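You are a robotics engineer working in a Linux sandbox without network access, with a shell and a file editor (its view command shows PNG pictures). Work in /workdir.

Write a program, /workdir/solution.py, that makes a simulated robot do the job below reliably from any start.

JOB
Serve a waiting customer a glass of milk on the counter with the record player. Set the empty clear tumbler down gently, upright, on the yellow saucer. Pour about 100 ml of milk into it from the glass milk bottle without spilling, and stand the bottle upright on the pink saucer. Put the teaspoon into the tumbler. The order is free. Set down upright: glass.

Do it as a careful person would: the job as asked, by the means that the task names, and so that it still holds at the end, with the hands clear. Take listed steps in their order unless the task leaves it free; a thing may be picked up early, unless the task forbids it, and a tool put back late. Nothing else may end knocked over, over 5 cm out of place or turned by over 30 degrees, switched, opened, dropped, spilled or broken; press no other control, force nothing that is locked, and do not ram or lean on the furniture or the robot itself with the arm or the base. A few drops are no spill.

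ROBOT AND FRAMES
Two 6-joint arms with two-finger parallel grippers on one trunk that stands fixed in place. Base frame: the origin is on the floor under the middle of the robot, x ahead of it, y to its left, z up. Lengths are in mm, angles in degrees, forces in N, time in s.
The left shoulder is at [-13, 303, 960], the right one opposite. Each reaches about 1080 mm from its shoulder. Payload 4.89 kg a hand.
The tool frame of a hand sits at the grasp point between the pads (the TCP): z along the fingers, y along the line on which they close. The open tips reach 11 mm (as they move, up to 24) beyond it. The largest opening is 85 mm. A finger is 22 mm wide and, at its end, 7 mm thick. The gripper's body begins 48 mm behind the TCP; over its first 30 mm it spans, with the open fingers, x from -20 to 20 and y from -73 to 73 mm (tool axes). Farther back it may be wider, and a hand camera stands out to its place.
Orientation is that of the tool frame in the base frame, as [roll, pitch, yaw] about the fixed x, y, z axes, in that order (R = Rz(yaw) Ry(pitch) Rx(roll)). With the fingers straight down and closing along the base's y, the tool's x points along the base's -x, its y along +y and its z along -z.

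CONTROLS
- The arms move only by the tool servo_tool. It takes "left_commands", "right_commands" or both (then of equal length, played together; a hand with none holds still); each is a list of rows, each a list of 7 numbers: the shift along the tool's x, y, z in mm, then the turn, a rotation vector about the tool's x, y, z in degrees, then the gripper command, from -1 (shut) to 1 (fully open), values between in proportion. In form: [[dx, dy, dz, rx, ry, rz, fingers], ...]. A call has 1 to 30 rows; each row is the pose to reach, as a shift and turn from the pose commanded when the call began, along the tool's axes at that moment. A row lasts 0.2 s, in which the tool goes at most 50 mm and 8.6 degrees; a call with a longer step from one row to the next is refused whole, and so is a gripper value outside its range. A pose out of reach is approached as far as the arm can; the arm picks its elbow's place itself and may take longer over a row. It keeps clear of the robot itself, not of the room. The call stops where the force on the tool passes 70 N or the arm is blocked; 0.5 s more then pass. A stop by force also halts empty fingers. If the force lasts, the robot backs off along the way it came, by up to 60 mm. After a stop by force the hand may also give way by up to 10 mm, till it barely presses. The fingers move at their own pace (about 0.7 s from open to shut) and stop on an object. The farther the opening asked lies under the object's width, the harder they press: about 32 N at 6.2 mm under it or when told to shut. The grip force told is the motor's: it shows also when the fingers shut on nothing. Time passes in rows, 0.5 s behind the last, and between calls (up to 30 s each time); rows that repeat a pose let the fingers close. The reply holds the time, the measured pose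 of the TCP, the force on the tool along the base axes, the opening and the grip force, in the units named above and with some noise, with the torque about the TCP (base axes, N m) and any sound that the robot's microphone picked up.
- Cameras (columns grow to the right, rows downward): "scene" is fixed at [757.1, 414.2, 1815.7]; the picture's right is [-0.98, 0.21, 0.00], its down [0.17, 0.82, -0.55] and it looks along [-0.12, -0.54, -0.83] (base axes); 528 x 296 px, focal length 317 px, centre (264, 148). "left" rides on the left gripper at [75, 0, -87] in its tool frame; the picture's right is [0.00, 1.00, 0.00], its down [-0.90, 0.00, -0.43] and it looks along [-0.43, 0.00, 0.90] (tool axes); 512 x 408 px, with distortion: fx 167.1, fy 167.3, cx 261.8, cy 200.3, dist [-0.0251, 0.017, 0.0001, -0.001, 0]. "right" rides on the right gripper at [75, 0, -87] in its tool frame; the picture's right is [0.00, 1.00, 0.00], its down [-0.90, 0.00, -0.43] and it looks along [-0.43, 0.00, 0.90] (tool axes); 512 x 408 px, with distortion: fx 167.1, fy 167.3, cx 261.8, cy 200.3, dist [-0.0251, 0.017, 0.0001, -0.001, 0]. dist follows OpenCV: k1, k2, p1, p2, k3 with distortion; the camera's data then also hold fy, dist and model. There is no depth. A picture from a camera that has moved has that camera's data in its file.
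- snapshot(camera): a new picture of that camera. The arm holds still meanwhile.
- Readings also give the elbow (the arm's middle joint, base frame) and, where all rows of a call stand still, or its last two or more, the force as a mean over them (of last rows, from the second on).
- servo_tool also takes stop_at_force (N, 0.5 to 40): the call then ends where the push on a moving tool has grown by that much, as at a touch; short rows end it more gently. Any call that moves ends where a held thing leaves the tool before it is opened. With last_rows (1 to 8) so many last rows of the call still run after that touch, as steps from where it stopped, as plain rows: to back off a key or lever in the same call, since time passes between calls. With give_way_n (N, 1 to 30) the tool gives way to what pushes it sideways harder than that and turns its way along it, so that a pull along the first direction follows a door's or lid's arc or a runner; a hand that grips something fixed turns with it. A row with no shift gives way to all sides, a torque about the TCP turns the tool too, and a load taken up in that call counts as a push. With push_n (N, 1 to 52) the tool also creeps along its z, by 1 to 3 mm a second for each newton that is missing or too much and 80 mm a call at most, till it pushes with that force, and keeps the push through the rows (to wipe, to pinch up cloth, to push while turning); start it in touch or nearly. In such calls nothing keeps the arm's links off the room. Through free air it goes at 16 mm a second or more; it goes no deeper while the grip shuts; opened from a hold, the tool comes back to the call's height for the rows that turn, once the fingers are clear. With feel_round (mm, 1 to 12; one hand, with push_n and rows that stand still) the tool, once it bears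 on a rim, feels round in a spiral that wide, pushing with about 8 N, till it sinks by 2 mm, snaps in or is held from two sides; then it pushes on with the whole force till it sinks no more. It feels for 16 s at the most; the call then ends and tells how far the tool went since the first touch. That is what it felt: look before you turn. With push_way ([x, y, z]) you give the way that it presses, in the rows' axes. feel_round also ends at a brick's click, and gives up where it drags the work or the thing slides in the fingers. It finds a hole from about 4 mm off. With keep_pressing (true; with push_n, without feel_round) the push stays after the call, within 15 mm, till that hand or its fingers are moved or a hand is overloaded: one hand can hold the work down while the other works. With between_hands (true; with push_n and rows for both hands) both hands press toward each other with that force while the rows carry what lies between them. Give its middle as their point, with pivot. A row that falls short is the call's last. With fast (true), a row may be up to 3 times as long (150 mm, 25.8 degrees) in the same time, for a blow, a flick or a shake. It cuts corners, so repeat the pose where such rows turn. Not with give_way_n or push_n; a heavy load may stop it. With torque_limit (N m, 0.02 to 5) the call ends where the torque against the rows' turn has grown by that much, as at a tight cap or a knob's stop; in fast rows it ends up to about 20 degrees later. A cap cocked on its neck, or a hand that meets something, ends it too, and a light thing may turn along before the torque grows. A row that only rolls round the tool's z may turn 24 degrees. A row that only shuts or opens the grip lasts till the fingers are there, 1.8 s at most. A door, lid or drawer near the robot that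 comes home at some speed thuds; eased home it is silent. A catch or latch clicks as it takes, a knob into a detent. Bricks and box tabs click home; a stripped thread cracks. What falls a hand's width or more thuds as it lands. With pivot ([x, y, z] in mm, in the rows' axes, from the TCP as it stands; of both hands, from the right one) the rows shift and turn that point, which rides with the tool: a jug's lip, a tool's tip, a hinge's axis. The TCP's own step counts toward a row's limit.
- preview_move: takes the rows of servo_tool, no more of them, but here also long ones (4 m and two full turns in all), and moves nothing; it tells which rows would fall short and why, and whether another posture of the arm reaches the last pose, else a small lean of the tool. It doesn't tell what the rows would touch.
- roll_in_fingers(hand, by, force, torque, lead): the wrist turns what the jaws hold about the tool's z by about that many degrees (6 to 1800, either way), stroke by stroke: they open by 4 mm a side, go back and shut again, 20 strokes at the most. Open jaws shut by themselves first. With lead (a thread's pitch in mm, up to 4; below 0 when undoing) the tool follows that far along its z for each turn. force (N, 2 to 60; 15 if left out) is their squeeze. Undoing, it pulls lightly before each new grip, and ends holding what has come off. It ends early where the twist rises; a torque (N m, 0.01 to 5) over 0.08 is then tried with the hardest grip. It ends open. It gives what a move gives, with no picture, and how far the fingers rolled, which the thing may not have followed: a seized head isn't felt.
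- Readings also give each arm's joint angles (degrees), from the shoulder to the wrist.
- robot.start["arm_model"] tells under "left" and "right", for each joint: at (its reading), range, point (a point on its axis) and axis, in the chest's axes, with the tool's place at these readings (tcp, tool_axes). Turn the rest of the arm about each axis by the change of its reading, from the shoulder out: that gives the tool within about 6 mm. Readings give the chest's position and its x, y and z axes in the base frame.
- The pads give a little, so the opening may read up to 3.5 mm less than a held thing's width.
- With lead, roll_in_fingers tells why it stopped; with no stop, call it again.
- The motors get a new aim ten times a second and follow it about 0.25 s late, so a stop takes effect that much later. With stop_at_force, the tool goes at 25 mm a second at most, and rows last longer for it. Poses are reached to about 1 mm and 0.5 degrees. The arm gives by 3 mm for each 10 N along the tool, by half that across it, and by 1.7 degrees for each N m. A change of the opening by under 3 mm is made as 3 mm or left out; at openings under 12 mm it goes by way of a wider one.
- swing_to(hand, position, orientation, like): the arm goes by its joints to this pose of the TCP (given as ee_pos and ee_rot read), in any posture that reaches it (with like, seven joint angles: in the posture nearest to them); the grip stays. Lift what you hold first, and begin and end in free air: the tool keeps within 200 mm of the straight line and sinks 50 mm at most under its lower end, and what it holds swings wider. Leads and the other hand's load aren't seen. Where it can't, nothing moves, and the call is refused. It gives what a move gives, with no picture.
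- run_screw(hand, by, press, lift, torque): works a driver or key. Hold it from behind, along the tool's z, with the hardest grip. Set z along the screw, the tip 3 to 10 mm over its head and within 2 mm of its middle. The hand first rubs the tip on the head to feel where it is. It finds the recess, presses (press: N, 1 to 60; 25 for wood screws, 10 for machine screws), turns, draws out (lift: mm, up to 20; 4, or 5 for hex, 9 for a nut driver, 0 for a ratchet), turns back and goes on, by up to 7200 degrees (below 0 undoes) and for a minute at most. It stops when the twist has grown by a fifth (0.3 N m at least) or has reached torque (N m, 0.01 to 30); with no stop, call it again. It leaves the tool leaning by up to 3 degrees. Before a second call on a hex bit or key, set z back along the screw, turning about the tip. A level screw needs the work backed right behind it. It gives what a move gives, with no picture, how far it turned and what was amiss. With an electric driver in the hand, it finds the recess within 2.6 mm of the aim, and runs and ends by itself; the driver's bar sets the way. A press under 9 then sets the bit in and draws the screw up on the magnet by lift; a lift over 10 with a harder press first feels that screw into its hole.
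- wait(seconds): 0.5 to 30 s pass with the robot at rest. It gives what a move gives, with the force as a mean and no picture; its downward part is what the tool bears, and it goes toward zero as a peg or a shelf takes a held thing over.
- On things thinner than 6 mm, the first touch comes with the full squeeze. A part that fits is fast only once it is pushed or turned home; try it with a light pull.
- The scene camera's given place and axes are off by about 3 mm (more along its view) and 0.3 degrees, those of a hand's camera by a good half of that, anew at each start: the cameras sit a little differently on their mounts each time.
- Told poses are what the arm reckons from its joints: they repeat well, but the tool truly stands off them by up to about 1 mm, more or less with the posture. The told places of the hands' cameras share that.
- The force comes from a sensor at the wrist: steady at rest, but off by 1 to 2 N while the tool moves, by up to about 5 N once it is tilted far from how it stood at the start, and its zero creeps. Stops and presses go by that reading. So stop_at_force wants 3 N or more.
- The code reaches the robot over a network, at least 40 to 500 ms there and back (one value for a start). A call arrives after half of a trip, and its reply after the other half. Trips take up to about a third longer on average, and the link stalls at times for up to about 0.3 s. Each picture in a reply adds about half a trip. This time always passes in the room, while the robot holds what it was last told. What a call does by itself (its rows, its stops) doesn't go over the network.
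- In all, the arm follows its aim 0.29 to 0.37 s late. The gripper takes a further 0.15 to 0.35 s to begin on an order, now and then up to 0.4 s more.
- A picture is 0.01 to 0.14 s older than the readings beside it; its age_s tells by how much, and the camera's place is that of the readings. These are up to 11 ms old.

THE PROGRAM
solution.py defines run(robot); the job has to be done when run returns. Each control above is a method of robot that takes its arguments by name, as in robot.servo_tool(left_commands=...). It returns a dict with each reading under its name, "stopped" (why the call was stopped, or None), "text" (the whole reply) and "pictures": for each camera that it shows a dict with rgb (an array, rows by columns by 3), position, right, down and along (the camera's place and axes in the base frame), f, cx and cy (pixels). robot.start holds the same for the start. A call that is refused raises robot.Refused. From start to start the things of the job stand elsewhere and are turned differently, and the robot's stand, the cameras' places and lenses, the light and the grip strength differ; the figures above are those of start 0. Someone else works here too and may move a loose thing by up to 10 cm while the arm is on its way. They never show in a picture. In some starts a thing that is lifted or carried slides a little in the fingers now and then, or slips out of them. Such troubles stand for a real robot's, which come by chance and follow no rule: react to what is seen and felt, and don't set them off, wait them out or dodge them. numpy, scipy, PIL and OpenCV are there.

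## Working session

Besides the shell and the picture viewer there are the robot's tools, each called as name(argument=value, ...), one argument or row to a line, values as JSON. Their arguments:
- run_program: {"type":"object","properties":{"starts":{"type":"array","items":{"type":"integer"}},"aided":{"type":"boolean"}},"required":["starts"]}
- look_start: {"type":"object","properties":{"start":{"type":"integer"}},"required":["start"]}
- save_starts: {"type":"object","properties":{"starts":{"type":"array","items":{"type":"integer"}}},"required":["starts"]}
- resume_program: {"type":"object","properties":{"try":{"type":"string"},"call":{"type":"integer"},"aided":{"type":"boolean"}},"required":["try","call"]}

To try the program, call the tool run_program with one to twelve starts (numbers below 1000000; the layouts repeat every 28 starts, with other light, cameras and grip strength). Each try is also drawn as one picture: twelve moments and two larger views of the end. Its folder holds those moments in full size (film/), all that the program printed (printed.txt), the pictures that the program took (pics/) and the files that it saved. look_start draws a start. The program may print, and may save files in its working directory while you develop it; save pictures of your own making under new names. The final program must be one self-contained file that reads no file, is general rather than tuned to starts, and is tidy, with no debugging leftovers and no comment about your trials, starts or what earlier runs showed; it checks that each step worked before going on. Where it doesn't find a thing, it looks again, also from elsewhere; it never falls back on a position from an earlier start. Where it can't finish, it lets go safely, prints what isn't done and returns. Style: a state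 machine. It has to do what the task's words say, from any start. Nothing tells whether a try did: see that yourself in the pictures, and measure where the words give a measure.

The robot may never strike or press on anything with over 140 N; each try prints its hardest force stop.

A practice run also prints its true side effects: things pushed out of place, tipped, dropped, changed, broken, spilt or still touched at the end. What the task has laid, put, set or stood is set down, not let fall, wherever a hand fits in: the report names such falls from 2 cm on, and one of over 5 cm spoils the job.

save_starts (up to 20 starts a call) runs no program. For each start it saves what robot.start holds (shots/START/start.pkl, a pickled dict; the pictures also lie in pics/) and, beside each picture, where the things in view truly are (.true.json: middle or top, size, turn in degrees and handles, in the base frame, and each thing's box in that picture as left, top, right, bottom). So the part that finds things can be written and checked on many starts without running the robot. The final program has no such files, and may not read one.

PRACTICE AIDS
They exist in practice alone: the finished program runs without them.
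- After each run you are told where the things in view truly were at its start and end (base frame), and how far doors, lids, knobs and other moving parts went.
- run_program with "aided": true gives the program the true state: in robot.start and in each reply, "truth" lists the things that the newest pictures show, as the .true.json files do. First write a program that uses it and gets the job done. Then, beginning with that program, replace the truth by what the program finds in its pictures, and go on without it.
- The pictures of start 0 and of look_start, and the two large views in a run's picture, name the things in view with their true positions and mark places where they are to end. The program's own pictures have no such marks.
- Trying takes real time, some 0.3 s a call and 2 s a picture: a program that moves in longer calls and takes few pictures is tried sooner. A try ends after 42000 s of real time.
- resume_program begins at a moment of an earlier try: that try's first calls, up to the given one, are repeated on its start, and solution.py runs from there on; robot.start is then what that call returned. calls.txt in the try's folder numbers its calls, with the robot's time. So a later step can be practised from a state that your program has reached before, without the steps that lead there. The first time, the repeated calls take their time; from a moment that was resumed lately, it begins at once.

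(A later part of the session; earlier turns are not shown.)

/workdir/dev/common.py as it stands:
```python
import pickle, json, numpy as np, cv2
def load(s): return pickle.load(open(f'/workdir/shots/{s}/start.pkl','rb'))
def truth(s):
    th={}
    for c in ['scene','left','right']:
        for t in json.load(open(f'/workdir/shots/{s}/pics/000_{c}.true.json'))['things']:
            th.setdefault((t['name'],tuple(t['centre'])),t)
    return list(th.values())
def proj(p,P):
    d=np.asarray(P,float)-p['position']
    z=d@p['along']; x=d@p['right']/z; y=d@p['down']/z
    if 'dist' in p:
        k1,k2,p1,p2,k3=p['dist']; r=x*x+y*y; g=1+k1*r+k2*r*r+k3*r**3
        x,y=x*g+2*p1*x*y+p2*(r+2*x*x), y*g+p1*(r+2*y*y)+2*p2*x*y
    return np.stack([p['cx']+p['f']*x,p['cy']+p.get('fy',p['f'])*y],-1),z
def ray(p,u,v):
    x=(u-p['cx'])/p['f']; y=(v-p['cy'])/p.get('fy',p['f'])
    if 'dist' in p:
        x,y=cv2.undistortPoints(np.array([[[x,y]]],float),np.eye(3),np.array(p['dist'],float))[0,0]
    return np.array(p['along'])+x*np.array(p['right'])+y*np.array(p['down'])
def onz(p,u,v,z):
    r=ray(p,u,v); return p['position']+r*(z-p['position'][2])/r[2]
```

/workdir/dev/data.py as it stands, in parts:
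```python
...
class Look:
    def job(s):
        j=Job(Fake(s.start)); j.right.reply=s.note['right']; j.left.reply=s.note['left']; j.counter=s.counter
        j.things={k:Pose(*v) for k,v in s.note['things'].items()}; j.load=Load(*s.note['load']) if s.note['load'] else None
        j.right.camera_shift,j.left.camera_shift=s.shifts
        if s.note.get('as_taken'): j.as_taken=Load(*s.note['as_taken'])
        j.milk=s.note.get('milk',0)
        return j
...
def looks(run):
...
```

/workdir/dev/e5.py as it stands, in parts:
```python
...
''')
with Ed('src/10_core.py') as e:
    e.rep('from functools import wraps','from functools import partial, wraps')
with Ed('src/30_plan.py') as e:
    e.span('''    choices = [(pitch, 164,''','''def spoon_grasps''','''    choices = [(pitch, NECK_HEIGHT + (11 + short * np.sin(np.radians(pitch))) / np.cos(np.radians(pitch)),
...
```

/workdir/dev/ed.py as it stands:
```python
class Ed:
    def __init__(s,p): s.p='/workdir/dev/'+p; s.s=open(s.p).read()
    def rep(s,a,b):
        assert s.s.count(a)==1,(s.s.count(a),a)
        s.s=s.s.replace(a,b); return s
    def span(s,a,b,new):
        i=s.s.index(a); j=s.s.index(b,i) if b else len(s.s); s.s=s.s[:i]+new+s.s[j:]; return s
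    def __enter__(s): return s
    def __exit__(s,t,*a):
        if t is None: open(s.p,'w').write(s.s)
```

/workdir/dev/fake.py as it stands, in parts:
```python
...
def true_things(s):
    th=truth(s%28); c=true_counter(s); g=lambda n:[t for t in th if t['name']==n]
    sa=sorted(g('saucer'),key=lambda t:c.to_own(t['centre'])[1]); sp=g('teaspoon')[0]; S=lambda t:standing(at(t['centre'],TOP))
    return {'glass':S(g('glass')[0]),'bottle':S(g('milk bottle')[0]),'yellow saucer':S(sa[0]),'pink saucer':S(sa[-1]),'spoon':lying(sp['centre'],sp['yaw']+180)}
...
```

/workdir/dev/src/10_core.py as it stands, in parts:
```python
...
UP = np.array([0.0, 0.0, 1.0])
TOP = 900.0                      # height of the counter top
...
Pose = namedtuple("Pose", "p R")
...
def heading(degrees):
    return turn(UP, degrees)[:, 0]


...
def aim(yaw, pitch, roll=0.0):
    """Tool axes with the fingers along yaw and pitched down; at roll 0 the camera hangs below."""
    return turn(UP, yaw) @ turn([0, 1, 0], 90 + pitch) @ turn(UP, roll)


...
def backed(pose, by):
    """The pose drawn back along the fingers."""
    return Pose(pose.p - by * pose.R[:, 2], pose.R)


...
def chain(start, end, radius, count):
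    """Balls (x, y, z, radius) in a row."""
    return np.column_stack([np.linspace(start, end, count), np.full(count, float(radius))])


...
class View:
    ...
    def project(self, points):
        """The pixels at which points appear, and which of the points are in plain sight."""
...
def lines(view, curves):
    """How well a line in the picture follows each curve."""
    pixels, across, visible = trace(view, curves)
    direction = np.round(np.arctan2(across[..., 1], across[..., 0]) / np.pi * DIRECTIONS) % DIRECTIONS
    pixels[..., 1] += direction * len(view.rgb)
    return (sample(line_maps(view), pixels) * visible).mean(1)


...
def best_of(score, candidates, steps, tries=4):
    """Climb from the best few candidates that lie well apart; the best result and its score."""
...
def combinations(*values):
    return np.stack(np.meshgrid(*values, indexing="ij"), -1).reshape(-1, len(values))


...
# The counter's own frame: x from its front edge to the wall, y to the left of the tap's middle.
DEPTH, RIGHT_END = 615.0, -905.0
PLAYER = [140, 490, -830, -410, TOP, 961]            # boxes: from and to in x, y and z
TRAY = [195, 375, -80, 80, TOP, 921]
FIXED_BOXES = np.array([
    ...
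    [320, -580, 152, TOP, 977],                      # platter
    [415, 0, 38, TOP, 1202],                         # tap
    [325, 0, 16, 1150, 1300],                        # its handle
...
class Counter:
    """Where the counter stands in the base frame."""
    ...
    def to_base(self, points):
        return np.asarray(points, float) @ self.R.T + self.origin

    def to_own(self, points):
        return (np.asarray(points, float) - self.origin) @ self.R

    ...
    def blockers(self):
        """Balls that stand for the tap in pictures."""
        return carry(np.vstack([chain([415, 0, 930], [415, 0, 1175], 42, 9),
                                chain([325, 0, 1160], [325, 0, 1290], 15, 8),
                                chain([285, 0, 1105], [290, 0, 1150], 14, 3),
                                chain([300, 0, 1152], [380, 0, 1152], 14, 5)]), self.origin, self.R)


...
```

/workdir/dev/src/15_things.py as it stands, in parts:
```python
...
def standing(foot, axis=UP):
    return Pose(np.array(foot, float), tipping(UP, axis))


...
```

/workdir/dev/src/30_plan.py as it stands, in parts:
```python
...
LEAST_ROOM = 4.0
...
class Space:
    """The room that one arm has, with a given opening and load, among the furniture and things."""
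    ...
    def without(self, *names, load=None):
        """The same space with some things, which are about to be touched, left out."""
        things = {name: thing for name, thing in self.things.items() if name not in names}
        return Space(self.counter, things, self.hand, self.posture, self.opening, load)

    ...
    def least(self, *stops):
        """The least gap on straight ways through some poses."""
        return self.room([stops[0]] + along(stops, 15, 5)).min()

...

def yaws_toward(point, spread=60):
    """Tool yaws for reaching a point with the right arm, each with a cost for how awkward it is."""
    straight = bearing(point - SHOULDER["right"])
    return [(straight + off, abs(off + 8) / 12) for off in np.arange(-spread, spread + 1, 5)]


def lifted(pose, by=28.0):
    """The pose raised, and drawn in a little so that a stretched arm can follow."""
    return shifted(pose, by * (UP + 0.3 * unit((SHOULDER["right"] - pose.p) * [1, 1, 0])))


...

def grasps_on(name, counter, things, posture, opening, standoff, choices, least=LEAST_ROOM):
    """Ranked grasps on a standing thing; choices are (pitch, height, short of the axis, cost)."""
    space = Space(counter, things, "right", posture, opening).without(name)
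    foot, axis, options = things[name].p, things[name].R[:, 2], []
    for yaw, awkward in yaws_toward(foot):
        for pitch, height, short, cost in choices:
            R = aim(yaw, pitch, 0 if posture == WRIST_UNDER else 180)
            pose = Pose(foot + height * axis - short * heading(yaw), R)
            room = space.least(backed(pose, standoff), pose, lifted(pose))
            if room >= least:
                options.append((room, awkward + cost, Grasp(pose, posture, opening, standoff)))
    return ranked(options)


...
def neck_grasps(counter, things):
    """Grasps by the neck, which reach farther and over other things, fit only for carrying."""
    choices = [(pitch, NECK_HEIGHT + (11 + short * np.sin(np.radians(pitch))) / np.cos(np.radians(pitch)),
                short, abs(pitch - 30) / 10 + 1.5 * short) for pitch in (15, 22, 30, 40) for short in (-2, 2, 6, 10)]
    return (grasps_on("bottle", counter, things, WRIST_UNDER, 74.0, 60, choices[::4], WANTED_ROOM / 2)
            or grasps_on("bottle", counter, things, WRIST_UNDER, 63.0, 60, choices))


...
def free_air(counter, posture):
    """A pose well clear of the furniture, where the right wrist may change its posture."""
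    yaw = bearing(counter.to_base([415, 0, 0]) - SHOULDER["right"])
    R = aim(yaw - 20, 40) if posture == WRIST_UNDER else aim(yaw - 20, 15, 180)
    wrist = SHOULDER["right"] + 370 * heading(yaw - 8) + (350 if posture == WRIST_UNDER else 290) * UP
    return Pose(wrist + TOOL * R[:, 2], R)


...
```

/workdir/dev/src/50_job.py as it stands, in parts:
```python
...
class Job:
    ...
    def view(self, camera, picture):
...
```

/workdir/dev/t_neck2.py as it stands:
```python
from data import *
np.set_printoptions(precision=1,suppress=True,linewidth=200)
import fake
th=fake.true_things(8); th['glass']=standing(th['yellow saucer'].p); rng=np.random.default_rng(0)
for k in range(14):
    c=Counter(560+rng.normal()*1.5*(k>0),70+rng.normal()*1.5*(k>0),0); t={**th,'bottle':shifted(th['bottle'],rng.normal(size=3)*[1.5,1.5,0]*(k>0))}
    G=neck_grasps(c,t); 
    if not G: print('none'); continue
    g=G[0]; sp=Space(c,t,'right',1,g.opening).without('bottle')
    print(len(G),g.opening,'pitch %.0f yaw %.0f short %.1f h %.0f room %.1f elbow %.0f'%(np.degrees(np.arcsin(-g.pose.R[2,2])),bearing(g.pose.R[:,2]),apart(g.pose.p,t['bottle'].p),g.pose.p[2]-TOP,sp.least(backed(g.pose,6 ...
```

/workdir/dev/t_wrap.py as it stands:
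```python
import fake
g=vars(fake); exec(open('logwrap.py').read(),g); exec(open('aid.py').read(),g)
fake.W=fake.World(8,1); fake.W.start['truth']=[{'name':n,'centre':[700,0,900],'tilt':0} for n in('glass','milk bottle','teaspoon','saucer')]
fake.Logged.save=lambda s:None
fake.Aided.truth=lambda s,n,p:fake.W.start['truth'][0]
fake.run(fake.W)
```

```bash
cd /workdir/dev; export OMP_NUM_THREADS=1 OPENBLAS_NUM_THREADS=1; cat > t_tap2.py <<'E'
from data import *
V=[]
for r in ['013_8','012_13','012_20','012_26','012_21','012_19','012_23']:
    for l in looks(r):
        j=l.job(); c=l.counter; j.counter=None
        for cam,p in l.pics:
            if cam=='scene': continue
            v=j.view(cam,p)
            P=c.to_base([[415,0,1000]]); u,ok=v.project(P)
            if ok[0] and np.linalg.norm(v.eye-P[0])<480: V.append((v,c,r,l.i))
    V=V[-200:]
print(len(V))
V=V[::2]
def score(prm,z0,z1):
    tot=np.zeros(len(prm))
    for v,c,_,_ in V:
        p=c.to_base(np.c_[prm[:,:2],0*prm[:,0]]); d=(v.eye-p)*[1,1,0]; D=np.linalg.norm(d,axis=1); a=np.arccos(prm[:,2]/D); b=np.arctan2(d[:,1],d[:,0])
        for s in (1,-1):
            q=p+prm[:,2:3]*np.c_[np.cos(b+s*a),np.sin(b+s*a),0*a]
            cur=q[:,None]+np.linspace(z0,z1,12)[None,:,None]*UP
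            tot+=lines(v,cur)
    return tot/len(V)
for z in ((905,925),(930,1000),(1000,1080),(1080,1160),(1160,1200)):
    print(z,best_of(lambda p:score(p,*z),combinations(np.arange(400,425,2.),np.arange(-6,7,2.),np.arange(28,44,1.5)),[1,1,.75],2))
E
time python t_tap2.py
```

```text
127
(905, 925) (array([4.102500e+02, 3.750000e-01, 3.540625e+01]), np.float64(0.10929330682483851))
(930, 1000) (array([ 4.09625e+02, -2.50000e-01,  3.45625e+01]), np.float64(0.25404989079470397))
(1000, 1080) (array([408.375  ,  -1.625  ,  33.71875]), np.float64(0.21278434649502742))
(1080, 1160) (array([409.   ,  -1.125,  34.375]), np.float64(0.22353775812371168))
(1160, 1200) (array([ 4.105e+02, -2.500e-01,  3.475e+01]), np.float64(0.142446125045808))
real	0m23.915s
user	0m21.208s
sys	0m2.132s
```

```bash
cd /workdir/dev; export OMP_NUM_THREADS=1 OPENBLAS_NUM_THREADS=1; cat > e6.py <<'E'
from ed import Ed
with Ed('src/10_core.py') as e:
    e.rep("[415, 0, 38, TOP, 1202],                         # tap","[*TAP, 35.5, TOP, 1202],                         # tap")
    e.rep("DEPTH, RIGHT_END = 615.0, -905.0\n","DEPTH, RIGHT_END = 615.0, -905.0\nTAP = [410, 0]\n")
    e.rep("chain([415, 0, 930], [415, 0, 1175], 42, 9)","chain([*TAP, 930], [*TAP, 1175], 41, 9)")
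with Ed('src/30_plan.py') as e:
    e.rep("counter.to_base([415, 0, 0])","counter.to_base([*TAP, 0])")
E
python e6.py; python t_neck2.py
```

```text
5 63.0 pitch 22 yaw 48 short 10.0 h 176 room 12.7 elbow 12
7 63.0 pitch 22 yaw 43 short 2.0 h 173 room 5.5 elbow 11
7 63.0 pitch 22 yaw 49 short 6.0 h 174 room 10.2 elbow 12
3 63.0 pitch 22 yaw 49 short 10.0 h 176 room 11.4 elbow 12
7 63.0 pitch 22 yaw 49 short 6.0 h 174 room 11.4 elbow 7
6 63.0 pitch 22 yaw 48 short 6.0 h 174 room 9.4 elbow 9
4 63.0 pitch 22 yaw 49 short 10.0 h 176 room 11.7 elbow 11
3 63.0 pitch 22 yaw 49 short 10.0 h 176 room 10.6 elbow 11
5 63.0 pitch 22 yaw 44 short 2.0 h 173 room 4.5 elbow 8
2 63.0 pitch 22 yaw 44 short 6.0 h 174 room 4.8 elbow 11
3 63.0 pitch 22 yaw 49 short 10.0 h 176 room 10.0 elbow 11
6 63.0 pitch 22 yaw 43 short 2.0 h 173 room 4.8 elbow 11
4 63.0 pitch 22 yaw 48 short 10.0 h 176 room 11.9 elbow 8
5 63.0 pitch 22 yaw 43 short 2.0 h 173 room 4.3 elbow 8
```

```bash
cd /workdir/dev; export OMP_NUM_THREADS=1 OPENBLAS_NUM_THREADS=1; cat > t_neck3.py <<'E'
from data import *
np.set_printoptions(precision=1,suppress=True,linewidth=200)
import fake
th=fake.true_things(8); th['glass']=standing(th['yellow saucer'].p); c=Counter(560,70,0)
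print(c.to_own(th['bottle'].p), {k:c.to_own(v.p)[:2] for k,v in th.items()})
sp=Space(c,th,'right',1,63).without('bottle'); foot=th['bottle'].p
for short in (-2,2,6):
  print('short',short)
  for pitch in (5,10,15,18,22,26,30,35):
    h=NECK_HEIGHT + (11 + short * np.sin(np.radians(pitch))) / np.cos(np.radians(pitch)); row=[]
    for yaw in range(26,60,2):
        pose=Pose(foot+h*UP-short*heading(yaw),aim(yaw,pitch)); r=sp.least(backed(pose,60),pose,lifted(pose))
        row.append('  . ' if r<-100 else '%4.0f'%r)
    print(pitch,''.join(row))
print(list(range(26,60,2)))
E
python t_neck3.py
```

```text
[480. -64. 900.] {'glass': array([ 226., -186.]), 'bottle': array([480., -64.]), 'yellow saucer': array([ 226., -186.]), 'pink saucer': array([92., 72.]), 'spoon': array([  29.3, -264.8])}
short -2
5  -70 -69 -62 -53 -44  .   .   .   .   .   .   .   .   .   .   .   . 
10  -50 -50 -49 -49 -47 -40 -32 -23  .   .   .   .   .   .   .   .   . 
15  -26 -26 -26 -26 -26 -26 -24 -20 -15  .   .   .   .   .   .   .   . 
18  -12 -12 -12 -12 -11 -11 -11  -9  -5  .   .   .   .   .   .   .   . 
22  -11 -10  -9  -8  -6  -5  -4  -2  -1  .   .   .   .   .   .   .   . 
26  -11 -10  -9  -8  -7  -5  -4  -3  .   .   .   .   .   .   .   .   . 
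30  -11 -10  -9  -8  -7  .   .   .   .   .   .   .   .   .   .   .   . 
35   .   .   .   .   .   .   .   .   .   .   .   .   .   .   .   .   . 
short 2
5  -70 -69 -62 -53 -44 -34 -26  .   .   .   .   .   .   .   .   .   . 
10  -49 -49 -49 -49 -47 -40 -32 -24 -15  .   .   .   .   .   .   .   . 
15  -25 -25 -25 -25 -25 -25 -23 -19 -14  -8  .   .   .   .   .   .   . 
18  -11 -11 -11 -10 -10 -10  -9  -7  -4  -0   5  .   .   .   .   .   . 
22  -11 -10  -8  -7  -6  -4  -3  -1   1   3  .   .   .   .   .   .   . 
26  -11 -10  -9  -7  -6  -5  -3  -1   0   2  .   .   .   .   .   .   . 
30  -11 -10  -9  -8  -6  -5  -4  .   .   .   .   .   .   .   .   .   . 
35   .   .   .   .   .   .   .   .   .   .   .   .   .   .   .   .   . 
short 6
5  -69 -69 -61 -53 -44 -35 -27 -19  .   .   .   .   .   .   .   .   . 
10  -48 -48 -48 -48 -46 -40 -32 -23 -15  -7  .   .   .   .   .   .   . 
15  -24 -24 -24 -24 -24 -23 -22 -19 -13  -7  -1  .   .   .   .   .   . 
18  -11  -9  -9  -9  -9  -9  -8  -6  -3   1   6  10  .   .   .   .   . 
22  -11  -9  -8  -6  -5  -3  -1   1   3   5   7   9  .   .   .   .   . 
26  -11 -10  -8  -7  -5  -3  -2   0   2   4   6  .   .   .   .   .   . 
30  -11 -10  -8  -7  -5  -4  -2  -0   2  .   .   .   .   .   .   .   . 
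35  -11 -10  -9  .   .   .   .   .   .   .   .   .   .   .   .   .   . 
[26, 28, 30, 32, 34, 36, 38, 40, 42, 44, 46, 48, 50, 52, 54, 56, 58]
```

```bash
cd /workdir/dev; export OMP_NUM_THREADS=1 OPENBLAS_NUM_THREADS=1; grep -n "spread" src/*.py; cat > e7.py <<'E'
from ed import Ed
with Ed('src/30_plan.py') as e:
    e.rep("def yaws_toward(point, spread=60):","def yaws_toward(point, step=5):")
    e.rep("np.arange(-spread, spread + 1, 5)","np.arange(-60, 61, step)")
    e.rep("opening, standoff, choices, least=LEAST_ROOM):","opening, standoff, choices, least, step=5):")
    e.rep("for yaw, awkward in yaws_toward(foot):\n        for pitch, height","for yaw, awkward in yaws_toward(foot, step):\n        for pitch, height")
    e.rep("""short, abs(pitch - 30) / 10 + 1.5 * short) for pitch in (15, 22, 30, 40) for short in (-2, 2, 6, 10)]""",
          """short, abs(pitch - 30) / 10 + 1.5 * short) for pitch in (15, 21, 30, 40) for short in (-2, 2, 6, 10)]""")
    e.rep("63.0, 60, choices))","63.0, 60, choices, LEAST_ROOM, 1.5))")
E
python e7.py; time python t_neck2.py
```

```text
src/30_plan.py:124:def yaws_toward(point, spread=60):
src/30_plan.py:127:    return [(straight + off, abs(off + 8) / 12) for off in np.arange(-spread, spread + 1, 5)]
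16 63.0 pitch 21 yaw 46 short 2.0 h 173 room 5.0 elbow 7
23 63.0 pitch 21 yaw 44 short 2.0 h 173 room 6.6 elbow 9
24 63.0 pitch 21 yaw 48 short 2.0 h 173 room 6.6 elbow 9
12 63.0 pitch 21 yaw 48 short 6.0 h 174 room 7.8 elbow 9
21 63.0 pitch 21 yaw 46 short 2.0 h 173 room 6.4 elbow 8
18 63.0 pitch 21 yaw 46 short 2.0 h 173 room 4.3 elbow 10
13 63.0 pitch 21 yaw 46 short 2.0 h 173 room 4.2 elbow 6
10 63.0 pitch 21 yaw 48 short 6.0 h 174 room 6.9 elbow 9
15 63.0 pitch 21 yaw 43 short 2.0 h 173 room 4.1 elbow 10
7 63.0 pitch 21 yaw 45 short 6.0 h 174 room 6.0 elbow 10
8 63.0 pitch 21 yaw 48 short 6.0 h 174 room 6.3 elbow 8
21 63.0 pitch 21 yaw 46 short 2.0 h 173 room 7.4 elbow 6
10 63.0 pitch 21 yaw 46 short 6.0 h 174 room 6.8 elbow 9
16 63.0 pitch 21 yaw 44 short 2.0 h 173 room 5.4 elbow 6
real	0m16.978s
user	0m16.773s
sys	0m0.035s
```

```bash
cd /workdir/dev; export OMP_NUM_THREADS=1 OPENBLAS_NUM_THREADS=1; cat > e8.py <<'E'
from ed import Ed
with Ed('src/30_plan.py') as e:
    e.rep("abs(pitch - 30) / 10 + 1.5 * short)","(abs(pitch - 30) + short ** 2) / 10)")
E
python e8.py; time python t_neck2.py; (time python fake.py "[0]" "range(0,14)" > f0.txt 2>&1 &  python fake.py "[0]" "range(14,28)" > f1.txt 2>&1; wait); cat f0.txt f1.txt | cut -c1-220
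```

```text
16 63.0 pitch 21 yaw 47 short 6.0 h 174 room 9.1 elbow 9
23 63.0 pitch 21 yaw 47 short 6.0 h 174 room 12.1 elbow 7
24 63.0 pitch 21 yaw 51 short 6.0 h 174 room 12.6 elbow 6
12 63.0 pitch 21 yaw 48 short 6.0 h 174 room 7.8 elbow 9
21 63.0 pitch 21 yaw 48 short 6.0 h 174 room 10.6 elbow 10
18 63.0 pitch 21 yaw 49 short 6.0 h 174 room 10.1 elbow 8
13 63.0 pitch 21 yaw 48 short 6.0 h 174 room 8.2 elbow 9
10 63.0 pitch 21 yaw 48 short 6.0 h 174 room 6.9 elbow 9
15 63.0 pitch 21 yaw 46 short 6.0 h 174 room 9.2 elbow 9
7 63.0 pitch 21 yaw 45 short 6.0 h 174 room 6.0 elbow 10
8 63.0 pitch 21 yaw 48 short 6.0 h 174 room 6.3 elbow 8
21 63.0 pitch 21 yaw 47 short 6.0 h 174 room 11.4 elbow 9
10 63.0 pitch 21 yaw 46 short 6.0 h 174 room 6.8 elbow 9
16 63.0 pitch 21 yaw 46 short 6.0 h 174 room 9.2 elbow 9
0 0 OK  t167 p42 cpu4 ml 99 18.9 | glass / body / pour 23/1 hid 0.00 / spoon |
1 0 OK  t173 p43 cpu2 ml 100 19.3 | glass / body / pour 16/1 hid 0.04 / spoon |
2 0 OK  t168 p43 cpu3 ml 100 19.7 | glass / body / pour 17/1 hid 0.00 / spoon |
3 0 OK  t171 p43 cpu2 ml 100 19.6 | glass / body / pour 20/1 hid 0.04 / spoon | UNREACHABLE ['<lambda>', 'take', 'feel_toward', '<genexpr>'] UNREACHABLE ['take_bottle', '<lambda>', 'take', 'set_opening']
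4 0 OK  t262 p85 cpu3 ml 100 18.0 | glass / body / pour 13/1 hid 0.04 / pour 13/1 hid 0.04 / pour 13/1 hid 0.00 / spoon |
5 0 OK  t169 p41 cpu3 ml 99 19.3 | glass / body / pour 10/-1 hid 0.00 / spoon |
6 0 OK  t164 p44 cpu2 ml 100 20.2 | glass / body / pour 23/1 hid 0.00 / spoon |
7 0 OK  t166 p44 cpu2 ml 100 18.3 | glass / body / pour 14/1 hid 0.08 / spoon |
8 0 OK  t188 p49 cpu4 ml 100 5.4 | glass / neck / body / pour 12/1 hid 0.08 / spoon |
9 0 OK  t164 p44 cpu2 ml 99 20.4 | glass / body / pour 12/-1 hid 0.08 / spoon |
10 0 OK  t165 p42 cpu2 ml 100 19.5 | glass / body / pour 19/1 hid 0.04 / spoon |
11 0 OK  t168 p43 cpu3 ml 100 19.9 | glass / body / pour 26/1 hid 0.00 / spoon |
12 0 OK  t161 p42 cpu2 ml 100 14.7 | glass / body / pour 11/1 hid 0.04 / spoon |
13 0 OK  t162 p42 cpu2 ml 100 19.0 | glass / body / pour 16/1 hid 0.00 / spoon |
14 0 OK  t163 p41 cpu4 ml 99 12.8 | glass / body / pour 22/1 hid 0.00 / spoon |
15 0 OK  t163 p42 cpu3 ml 100 19.5 | glass / body / pour 25/1 hid 0.08 / spoon |
16 0 OK  t263 p87 cpu4 ml 100 19.6 | glass / body / pour 12/1 hid 0.00 / pour 12/1 hid 0.00 / pour 12/1 hid 0.04 / spoon |
17 0 OK  t165 p43 cpu2 ml 100 11.2 | glass / body / pour 17/1 hid 0.08 / spoon |
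18 0 OK  t171 p43 cpu2 ml 100 20.1 | glass / body / pour 15/1 hid 0.00 / spoon |
19 0 OK  t166 p42 cpu3 ml 100 18.5 | glass / body / pour 19/1 hid 0.00 / spoon |
20 0 OK  t168 p43 cpu3 ml 100 17.5 | glass / body / pour -12/1 hid 0.08 / spoon |
21 0 OK  t166 p43 cpu2 ml 99 20.8 | glass / body / pour 9/1 hid 0.04 / spoon |
22 0 OK  t155 p39 cpu2 ml 100 18.7 | glass / body / pour 0/-1 hid 0.00 / spoon |
23 0 OK  t170 p45 cpu3 ml 99 18.8 | glass / body / pour 25/1 hid 0.00 / spoon |
24 0 OK  t164 p42 cpu2 ml 101 18.6 | glass / body / pour 19/1 hid 0.00 / spoon |
25 0 OK  t166 p43 cpu2 ml 100 20.1 | glass / body / pour 21/1 hid 0.00 / spoon |
26 0 OK  t260 p89 cpu4 ml 100 16.8 | glass / body / pour 15/1 hid 0.00 / pour 15/1 hid 0.04 / pour 15/1 hid 0.04 / spoon |
27 0 OK  t164 p41 cpu2 ml 99 19.3 | glass / body / pour 22/1 hid 0.00 / spoon |
real	0m17.245s
user	0m17.018s
sys	0m0.032s

real	0m44.640s
user	0m43.126s
sys	0m1.188s
```

```bash
cd /workdir/dev; export OMP_NUM_THREADS=1 OPENBLAS_NUM_THREADS=1; python t_wrap.py | tail -3; cat src/*.py logwrap.py aid.py > ../solution.py; cat aid.py logwrap.py; df -h /workdir | tail -1
```

```text
[120 84 187s] CHECK_SPOON
[121 84 187s] FINISH
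Served, with 100 ml of milk.

_sure=sure
def sure(what,score,share=1.0):
    ok=_sure(what,score,share)
    if what=='rising milk': return ok
    print('    score',what,round(float(score),2),share if share!=1 else '','' if ok else 'REJECTED'); return ok
TRUE_NAMES={'glass':'glass','bottle':'milk bottle','spoon':'teaspoon'}
class Aided(Job):
    def truth(s,name,near):
        for n,k,r in s.robot.log[::-1][:8]:
            if n in ('snapshot','start') and 'truth' in r:
                th=sorted([t for t in r['truth'] if t['name']==TRUE_NAMES.get(name,'saucer')],key=lambda t:apart(t['centre'],near))
                if th: return th[0]
    def say(s,*a): print('[%d %s %.0fs]'%(len(s.robot.log)-1,s.robot.calls,s.right.reply['clock']),*a,flush=True)
    def err(s,name):
        T=s.things[name]; p=middle_of(T) if name=='spoon' else T.p; t=s.truth(name,p)
        return '%s %s'%(name,p.round(0))+(' err %s'%(p-t['centre'])[:2].round(1) if t else '')
    def look(s,*cams):
        s.robot.note('look',dict(state=[f.function for f in inspect.stack()[1:7]],things={k:tuple(v) for k,v in s.things.items()},load=tuple(s.load) if s.load else None,
            as_taken=tuple(s.as_taken) if s.as_taken else None,milk=s.milk,counter=(*s.counter.origin[:2],s.counter.yaw) if s.counter else None,right=s.right.reply,left=s.left.reply))
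        return Job.look(s,*cams)
    def find_again(s,name,views,**k):
        off=Job.find_again(s,name,views,**k); s.say('  again off %.1f'%off,s.err(name)); return off
    def see_load(s,view):
        off=Job.see_load(s,view); T=thing_at(s.load,s.right.pose); c=T.p+{'glass':45,'bottle':87.5,'spoon':70}[s.load.name]*T.R[:,2]; t=s.truth(s.load.name,c)
        s.say('  load',s.load.name,'slide',s.slide.round(1),'w',s.right.opening,'err %s'%(s.right.pose.R.T@(c-t['centre'])).round(1) if t else ''); return off
    def see_level(s,view):
        b=s.milk; Job.see_level(s,view); s.say('  level milk %.1f -> %.1f full %s kept %.1f'%(b,s.milk,s.full,s.kept))
    def tip(s,pour,content):
        s.say('  tip',pour,content); return Job.tip(s,pour,content)
_upd=Gauge.update
def _update(g,v,glass,b):
    _upd(g,v,glass,b); print('      gauge reckoned %.0f total %.0f best %.0f %.2f'%(g.total-b,g.total,g.totals[g.evidence.argmax()],g.evidence.max()))
Gauge.update=_update
def _traced(n):
    def state(s):
        s.say(n.upper()); r=getattr(Job,n)(s)
        if n=='survey': s.say('  counter',s.counter.origin.round(1),round(s.counter.yaw,2),' | '.join(s.err(k) for k in s.things))
        return r
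    state.__name__=n; return state
for _n in 'find_room survey take_glass place_glass take_bottle pour place_bottle take_spoon place_spoon check_spoon recover let_go finish'.split(): setattr(Aided,_n,_traced(_n))
def run(robot):
    np.set_printoptions(suppress=True,linewidth=200)
    resumed='scene' not in (robot.start.get('pictures') or {})
    robot=Logged(robot)
    if resumed:
        r=robot.servo_tool(right_commands=[[0,0,0,0,0,0,1]]); pics={c:robot.snapshot(camera=c)['pictures'][c] for c in ('left','right','scene')}
        robot.start={**r,'pictures':pics}; robot.log[0]=('start',{},robot.start)
    robot.job=Aided(robot); robot.job.setbacks=int(resumed)
    try: robot.job.run()
    finally: robot.save()


# ======== development wrapper
import pickle,inspect
class Logged:
    def __init__(s,robot):
        s._r=robot; s.start=robot.start; s.Refused=robot.Refused; s.log=[('start',{},robot.start)]; s.job=None; s.calls=0; s.last={}; s.rel=None
    def __getattr__(s,n):
        f=getattr(s._r,n)
        def g(**kw):
            r=f(**kw); s.calls+=1; s.log.append((n,kw,r)); s.watch(r); return r
        return g
    def watch(s,r):
        if 'right_ee_pos' not in r: return
        st=[f.function for f in inspect.stack()[2:8] if f.function not in('g','play','move','run','<genexpr>','<listcomp>')]
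        snd=[l for l in r['text'].split('\n') if 'sound' in l or 'hear' in l]
        if snd: print('  SOUND',len(s.log)-1,snd,st)
        if r.get('stopped') and 'stop_at_force' not in s.log[-1][1]: print('  STOP',len(s.log)-1,r['stopped'],st)
        if 'truth' not in r: return
        held=s.job.load.name if s.job and s.job.load else None
        if not held: s.rel=None
        for t in r['truth']:
            nm={'glass':'glass','milk bottle':'bottle','teaspoon':'spoon','saucer':'saucer'}.get(t['name'])
            if not nm: continue
            c=np.array(t['centre'],float)
            if nm=='saucer': nm+=str(min([k[6:] for k in s.last if k[:6]=='saucer' and np.linalg.norm(s.last[k]-c)<110] or [len([k for k in s.last if k[:6]=='saucer'])],key=lambda k:np.linalg.norm(s.last.get('saucer%s'%k,c)-c)))
            if nm==held:
                R=Rotation.from_euler('xyz',r['right_ee_rot'],degrees=True).as_matrix(); q=R.T@(c-r['right_ee_pos'])
                th=thing_at(s.job.load,Pose(np.array(r['right_ee_pos']),R)); dt=t['tilt']-np.degrees(np.arccos(np.clip(th.R[2,2],-1,1))) if nm!='spoon' else 0
                if s.rel is None or np.linalg.norm(q-s.rel[0])>2.5 or abs(dt-s.rel[1])>2.5: print('  INHAND',len(s.log)-1,r['clock'],nm,q.round(1),round(dt,1),r['right_grip_width'],st); s.rel=(q,dt)
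            elif nm in s.last and np.linalg.norm(s.last[nm]-c)>3: print('  MOVED',len(s.log)-1,r['clock'],nm,s.last[nm],c,t['tilt'],r['right_ee_pos'],st)
            s.last[nm]=c
    def note(s,tag,data=None): s.log.append(('note',{'tag':tag},data))
    def save(s): pickle.dump(s.log,open('log.pkl','wb'))
/dev/vda        252G  3.6G   78G   5% /
```

run_program(
  starts=[8,16,17,24,0,1,2,3,4,14,18,22],
  aided=true,
)

```text
start 8: the program ran to its end; ended at 509 s after 247 calls; force stops 0; side effects: none; picture: runs/014_start8/film.png
truly, at the start (base frame, mm): glass middle [766.0, -255.0, 945.0], turned 47.0 degrees; saucer middle [786.0, -116.0, 907.0], turned -165.0 degrees; milk bottle middle [1040.0, 6.0, 987.0], turned -150.0 degrees; saucer middle [652.0, 142.0, 907.0], turned -167.0 degrees; teaspoon middle [637.0, -246.0, 907.0], turned 133.0 degrees; record player power switch middle [723.0, -365.0, 975.0], turned to -0.0 degrees (shut 0.0, open 50.0)
truly, at the end (base frame, mm): glass middle [785.0, -116.0, 950.0], turned -18.0 degrees; saucer middle [786.0, -116.0, 907.0], turned -165.0 degrees; milk bottle middle [650.0, 140.0, 994.0], turned -147.0 degrees; saucer middle [650.0, 140.0, 907.0], turned -166.0 degrees; teaspoon middle [791.0, -104.0, 972.0], turned -130.0 degrees; wine tap middle [885.0, 70.0, 1242.0], turned to 0.0 degrees (shut 0.0, open 55.0)
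truly, parts that move: record player power switch turns from 0 (shut) to 50 (open) degrees: -0 at the start, -0 to -0 on the way, -0 at the end; record platter turns from 0 (shut) to 360 (open) degrees: -0 at the start, -0 to -0 on the way, -0 at the end; record speed dial turns from 0 (shut) to 90 (open) degrees: 0 at the start, 0 to 0 on the way, 0 at the end; wine tap turns from 0 (shut) to 55 (open) degrees: 0 at the start, 0 to 0 on the way, 0 at the end; ribbon print button slides from 0 (shut) to 3 (open) mm: -0 at the start, -0 to -0 on the way, -0 at the end; wrapping fifth column first drawer slides from 0 (shut) to 408 (open) mm: 0 at the start, 0 to 0 on the way, 0 at the end; tone arm turns from 0 (shut) to 41 (open) degrees: 0 at the start, 0 to 0 on the way, 0 at the end; tone arm cue lever turns from 0 (shut) to 60 (open) degrees: 0.1 at the start, 0.1 to 0.1 on the way, 0.1 at the end
.1] w 77.7 err [-0.3 -0.2  1.1]
      gauge reckoned 58 total 275 best 269 0.49
    score held bottle 1.16  
[253 194 405s]   load bottle slide [ 1.9 -0.4  0.6] w 77.7 err [-1.1 -0.2  1.1]
      gauge reckoned 68 total 275 best 270 0.53
    score held bottle 1.31  
[256 196 407s]   load bottle slide [ 1.4 -0.6  0.8] w 77.7 err [-0.8 -0.2  1.5]
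      gauge reckoned 73 total 269 best 269 0.63
    score held bottle 1.33  
[259 198 410s]   load bottle slide [ 1.6 -1.   0.5] w 77.7 err [-1.4 -0.6  1.1]
      gauge reckoned 89 total 274 best 274 0.66
    score held bottle 1.26  
[262 200 412s]   load bottle slide [ 1.6 -0.6  0.1] w 77.7 err [-1.3 -0.5  1.4]
      gauge reckoned 92 total 267 best 267 0.73
    score held bottle 1.39  
[265 202 414s]   load bottle slide [ 1.3 -0.8  0.2] w 77.7 err [-0.1 -0.3  1.4]
      gauge reckoned 100 total 267 best 267 0.94
    score held bottle 1.33  
[268 204 417s]   load bottle slide [ 1.4 -0.9  0. ] w 77.7 err [-0.5  0.   1.1]
    score held bottle 1.28  
[275 210 435s]   load bottle slide [ 0.8 -0.4  0.1] w 77.7 err [-0.5  0.7  0.9]
    score milk in glass 0.54  
[275 210 435s]   level milk 100.0 -> 103.6 full 275.01207565213775 kept 167.0
[275 210 435s] PLACE_BOTTLE
    score held bottle 1.01  
[280 214 441s]   load bottle slide [ 0.8 -1.   0.3] w 77.7 err [-0.1  0.7  0.5]
    score pink saucer 0.97 0.62 
[280 214 441s]   again off 0.9 pink saucer [650. 138. 900.] err [ 0.3 -1.8]
  INHAND 284 452.9 bottle [-1.8 -2.2  2.2] 0.9 85.1 ['set_opening', 'put_down', 'put_on', 'place_bottle', 'state']
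    score pink saucer 1.43 0.62 
[289 222 455s]   again off 0.9 pink saucer [650. 138. 900.] err [ 0.  -1.6]
    score bottle 1.47 0.62 
[289 222 455s]   again off 6.0 bottle [651. 136. 907.] err [ 1.1 -4.1]
[289 222 455s] TAKE_SPOON
    score spoon 1.29  
[297 229 473s]   again off 1.4 spoon [ 639. -247.  906.] err [ 1.7 -1.1]
  INHAND 302 483.2 spoon [45.8 -0.2 17.1] 0 9.2 ['take', 'take_spoon', 'state']
    score held spoon 0.85  
[306 237 488s]   load spoon slide [ 0.3 -0.1  2.3] w 9.2 err [-1.4  0.2 -0.8]
[306 237 488s] PLACE_SPOON
    score held spoon 0.9  
[309 239 493s]   load spoon slide [-0.7  0.   2.3] w 8.5 err [-0.7  0.6 -0.8]
    score glass 1.18 0.62 
[309 239 493s]   again off 1.1 glass [ 784. -117.  905.] err [-1.5 -1. ]
  INHAND 311 500.6 spoon [88.1 11.2 22.1] 0 0.0 ['feel_toward', 'place_spoon', 'state']
[313 243 504s] CHECK_SPOON
    score spoon in glass 0.54  
[315 244 504s] FINISH
Served, with 104 ml of milk.

start 16: the program ran to its end; ended at 389 s after 175 calls; force stops 0; side effects: none; picture: runs/014_start16/film.png
truly, at the start (base frame, mm): glass middle [938.0, -303.0, 945.0], turned -85.0 degrees; saucer middle [718.0, -148.0, 907.0], turned -91.0 degrees; milk bottle middle [1049.0, -312.0, 987.0], turned -168.0 degrees; saucer middle [637.0, 83.0, 907.0], turned 127.0 degrees; teaspoon middle [596.0, -246.0, 907.0], turned 111.0 degrees; record player power switch middle [723.0, -415.0, 975.0], turned to -0.0 degrees (shut 0.0, open 50.0)
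truly, at the end (base frame, mm): glass middle [718.0, -150.0, 950.0], turned -71.0 degrees; saucer middle [718.0, -148.0, 907.0], turned -91.0 degrees; milk bottle middle [637.0, 82.0, 994.0], turned -132.0 degrees; saucer middle [637.0, 83.0, 907.0], turned 127.0 degrees; teaspoon middle [733.0, -150.0, 974.0], turned -157.0 degrees; wine tap middle [885.0, 20.0, 1242.0], turned to 0.0 degrees (shut 0.0, open 55.0)
truly, parts that move: record player power switch turns from 0 (shut) to 50 (open) degrees: -0 at the start, -0 to -0 on the way, -0 at the end; record platter turns from 0 (shut) to 360 (open) degrees: -0 at the start, -0 to -0 on the way, -0 at the end; record speed dial turns from 0 (shut) to 90 (open) degrees: 0 at the start, 0 to 0 on the way, 0 at the end; wine tap turns from 0 (shut) to 55 (open) degrees: 0 at the start, 0 to 0 on the way, 0 at the end; ribbon print button slides from 0 (shut) to 3 (open) mm: -0 at the start, -0 to -0 on the way, -0 at the end; tone arm turns from 0 (shut) to 41 (open) degrees: 0 at the start, 0 to 0 on the way, 0 at the end; wrapping fifth column first drawer slides from 0 (shut) to 408 (open) mm: 0 at the start, 0 to 0 on the way, 0 at the end; ribbon printer power switch turns from 0 (shut) to 50 (open) degrees: -0 at the start, -0 to -0 on the way, -0 at the end
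[-0.2 -1.  -0.5]
    score milk in glass 0.53  
[150 113 238s]   level milk 101.0 -> 98.8 full 349.01130885974106 kept 249.0
[150 113 238s] PLACE_BOTTLE
    score held bottle 1.29  
[155 117 246s]   load bottle slide [0.8 1.2 0.5] w 79.2 err [-0.7 -1.3  0.5]
    score pink saucer 1.0 0.62 
[155 117 246s]   again off 4.1 pink saucer [636.  81. 900.] err [-0.6 -1.8]
    score pink saucer 1.33 0.62 
[164 125 262s]   again off 2.3 pink saucer [636.  82. 900.] err [-1.4 -1.3]
    score bottle 1.41 0.62 
[164 125 262s]   again off 0.4 bottle [636.  81. 907.] err [-0.6 -1. ]
[164 125 262s] TAKE_SPOON
    score spoon 1.25  
[172 132 283s]   again off 1.4 spoon [ 596. -248.  906.] err [-0.3 -1.7]
  INHAND 177 295.1 spoon [45.8  0.1 17.4] 0 9.2 ['take', 'take_spoon', 'state']
  STOP 178 stopped in row 5 (right hand): the held thing left the tool; the commanded pose is now the measured one ['travel', 'rise_and_unwind', 'take', 'take_spoon']
  INHAND 178 296.9 spoon [ 16.8  -4.5 136.8] 0 0.0 ['travel', 'rise_and_unwind', 'take', 'take_spoon']
take_spoon: a move was stopped: stopped in row 5 (right hand): the held thing left the tool; the commanded pose is now the measured one
[178 138 297s] RECOVER
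[181 141 302s] SURVEY
    score yellow saucer 1.27  
    score pink saucer 1.24  
    score bottle 1.3  
    score fallen glass 0.93  REJECTED
    score glass 2.69  
    score spoon 1.01  
[197 152 316s]   counter [561.5  19.4   0. ] -0.16 yellow saucer [ 716. -149.  900.] err [-2.2 -1. ] | pink saucer [637.  81. 900.] err [-0.1 -2.3] | glass [ 719. -152.  905.] err [ 0.9 -1.6] | bottle [640.  81. 907.] err [ 2.7 -0.5] | spoon [ 593. -279.  906.] err [-0.4 -1.6]
[197 152 316s] TAKE_SPOON
    score spoon 1.24  
[203 157 345s]   again off 1.4 spoon [ 592. -280.  906.] err [-1.4 -2.6]
  INHAND 208 356.8 spoon [45.7  0.6 17.2] 0 9.2 ['take', 'take_spoon', 'state']
    score held spoon 0.74  
[212 165 363s]   load spoon slide [ 0.  -0.2  1.2] w 9.2 err [-1.3 -0.6  0.2]
[212 165 363s] PLACE_SPOON
    score held spoon 0.84  
[215 167 368s]   load spoon slide [-0.8  0.   2.8] w 8.7 err [-0.8 -0.2 -2. ]
    score glass 1.29 0.62 
[215 167 368s]   again off 1.9 glass [ 718. -151.  905.] err [ 0.4 -1.1]
  INHAND 217 378.9 spoon [45.5 -1.1 14.6] 0 2.8 ['feel_toward', 'place_spoon', 'state']
  INHAND 218 380.8 spoon [47.7 -2.1 15.1] 0 30.0 ['set_opening', 'place_spoon', 'state']
[219 171 383s] CHECK_SPOON
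    score spoon in glass 0.25  
[221 172 383s] FINISH
Served, with 99 ml of milk.

start 17: the program ran to its end; ended at 224 s after 121 calls; force stops 0; side effects: none; picture: runs/014_start17/film.png
truly, at the start (base frame, mm): glass middle [836.0, -192.0, 945.0], turned 14.0 degrees; saucer middle [670.0, -95.0, 907.0], turned 89.0 degrees; milk bottle middle [991.0, -20.0, 987.0], turned -24.0 degrees; saucer middle [653.0, 109.0, 907.0], turned -33.0 degrees; teaspoon middle [615.0, -437.0, 907.0], turned 118.0 degrees
truly, at the end (base frame, mm): glass middle [671.0, -95.0, 950.0], turned 31.0 degrees; saucer middle [670.0, -95.0, 907.0], turned 89.0 degrees; milk bottle middle [652.0, 109.0, 994.0], turned -44.0 degrees; saucer middle [653.0, 109.0, 907.0], turned -33.0 degrees; teaspoon middle [684.0, -93.0, 972.0], turned -165.0 degrees; record player power switch middle [723.0, -365.0, 975.0], turned to -0.0 degrees (shut 0.0, open 50.0); wine tap middle [885.0, 70.0, 1242.0], turned to 0.0 degrees (shut 0.0, open 55.0)
truly, parts that move: record player power switch turns from 0 (shut) to 50 (open) degrees: -0 at the start, -0 to -0 on the way, -0 at the end; record platter turns from 0 (shut) to 360 (open) degrees: -0 at the start, -0 to -0 on the way, -0 at the end; record speed dial turns from 0 (shut) to 90 (open) degrees: 0 at the start, 0 to 0 on the way, 0 at the end; wine tap turns from 0 (shut) to 55 (open) degrees: 0 at the start, 0 to 0 on the way, 0 at the end; ribbon print button slides from 0 (shut) to 3 (open) mm: -0 at the start, -0 to -0 on the way, -0 at the end; wrapping fifth column first drawer slides from 0 (shut) to 408 (open) mm: 0 at the start, 0 to 0 on the way, 0 at the end; tone arm turns from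 0 (shut) to 41 (open) degrees: 0 at the start, 0 to 0 on the way, 0 at the end; ribbon printer power switch turns from 0 (shut) to 50 (open) degrees: -0 at the start, -0 to -0 on the way, -0 at the end
 114s]   load bottle slide [ 0.   0.6 -0.2] w 78.4 err [ 0.1 -0.2 -0.3]
      gauge reckoned 56 total 344 best 344 0.62
    score held bottle 1.29  
[91 68 117s]   load bottle slide [ 0.6 -0.4  0.4] w 78.4 err [ 0.3 -0.5 -1.1]
      gauge reckoned 68 total 344 best 344 0.79
    score held bottle 1.34  
[94 70 119s]   load bottle slide [ 0.1 -0.2  0.4] w 78.4 err [-0.2 -0.3 -0.7]
      gauge reckoned 76 total 341 best 341 0.84
    score held bottle 1.23  
[97 72 121s]   load bottle slide [0.8 0.8 0.2] w 78.4 err [-0.  -0.   0.6]
      gauge reckoned 86 total 340 best 340 0.86
    score held bottle 1.37  
[100 74 124s]   load bottle slide [0.4 0.5 0.1] w 78.4 err [ 0.3 -0.1  0.3]
      gauge reckoned 95 total 337 best 337 0.91
    score held bottle 1.2  
[103 76 126s]   load bottle slide [0.  0.5 0.4] w 78.4 err [-0.1 -0.1 -0.5]
      gauge reckoned 103 total 340 best 340 0.99
    score held bottle 1.17  
[106 78 128s]   load bottle slide [0.6 1.  0.2] w 78.4 err [-0.5 -0.2 -0. ]
    score held bottle 0.79  
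[113 84 145s]   load bottle slide [ 0.5 -0.4  0.1] w 78.4 err [-0.7 -0.1 -1.4]
    score milk in glass 0.53  
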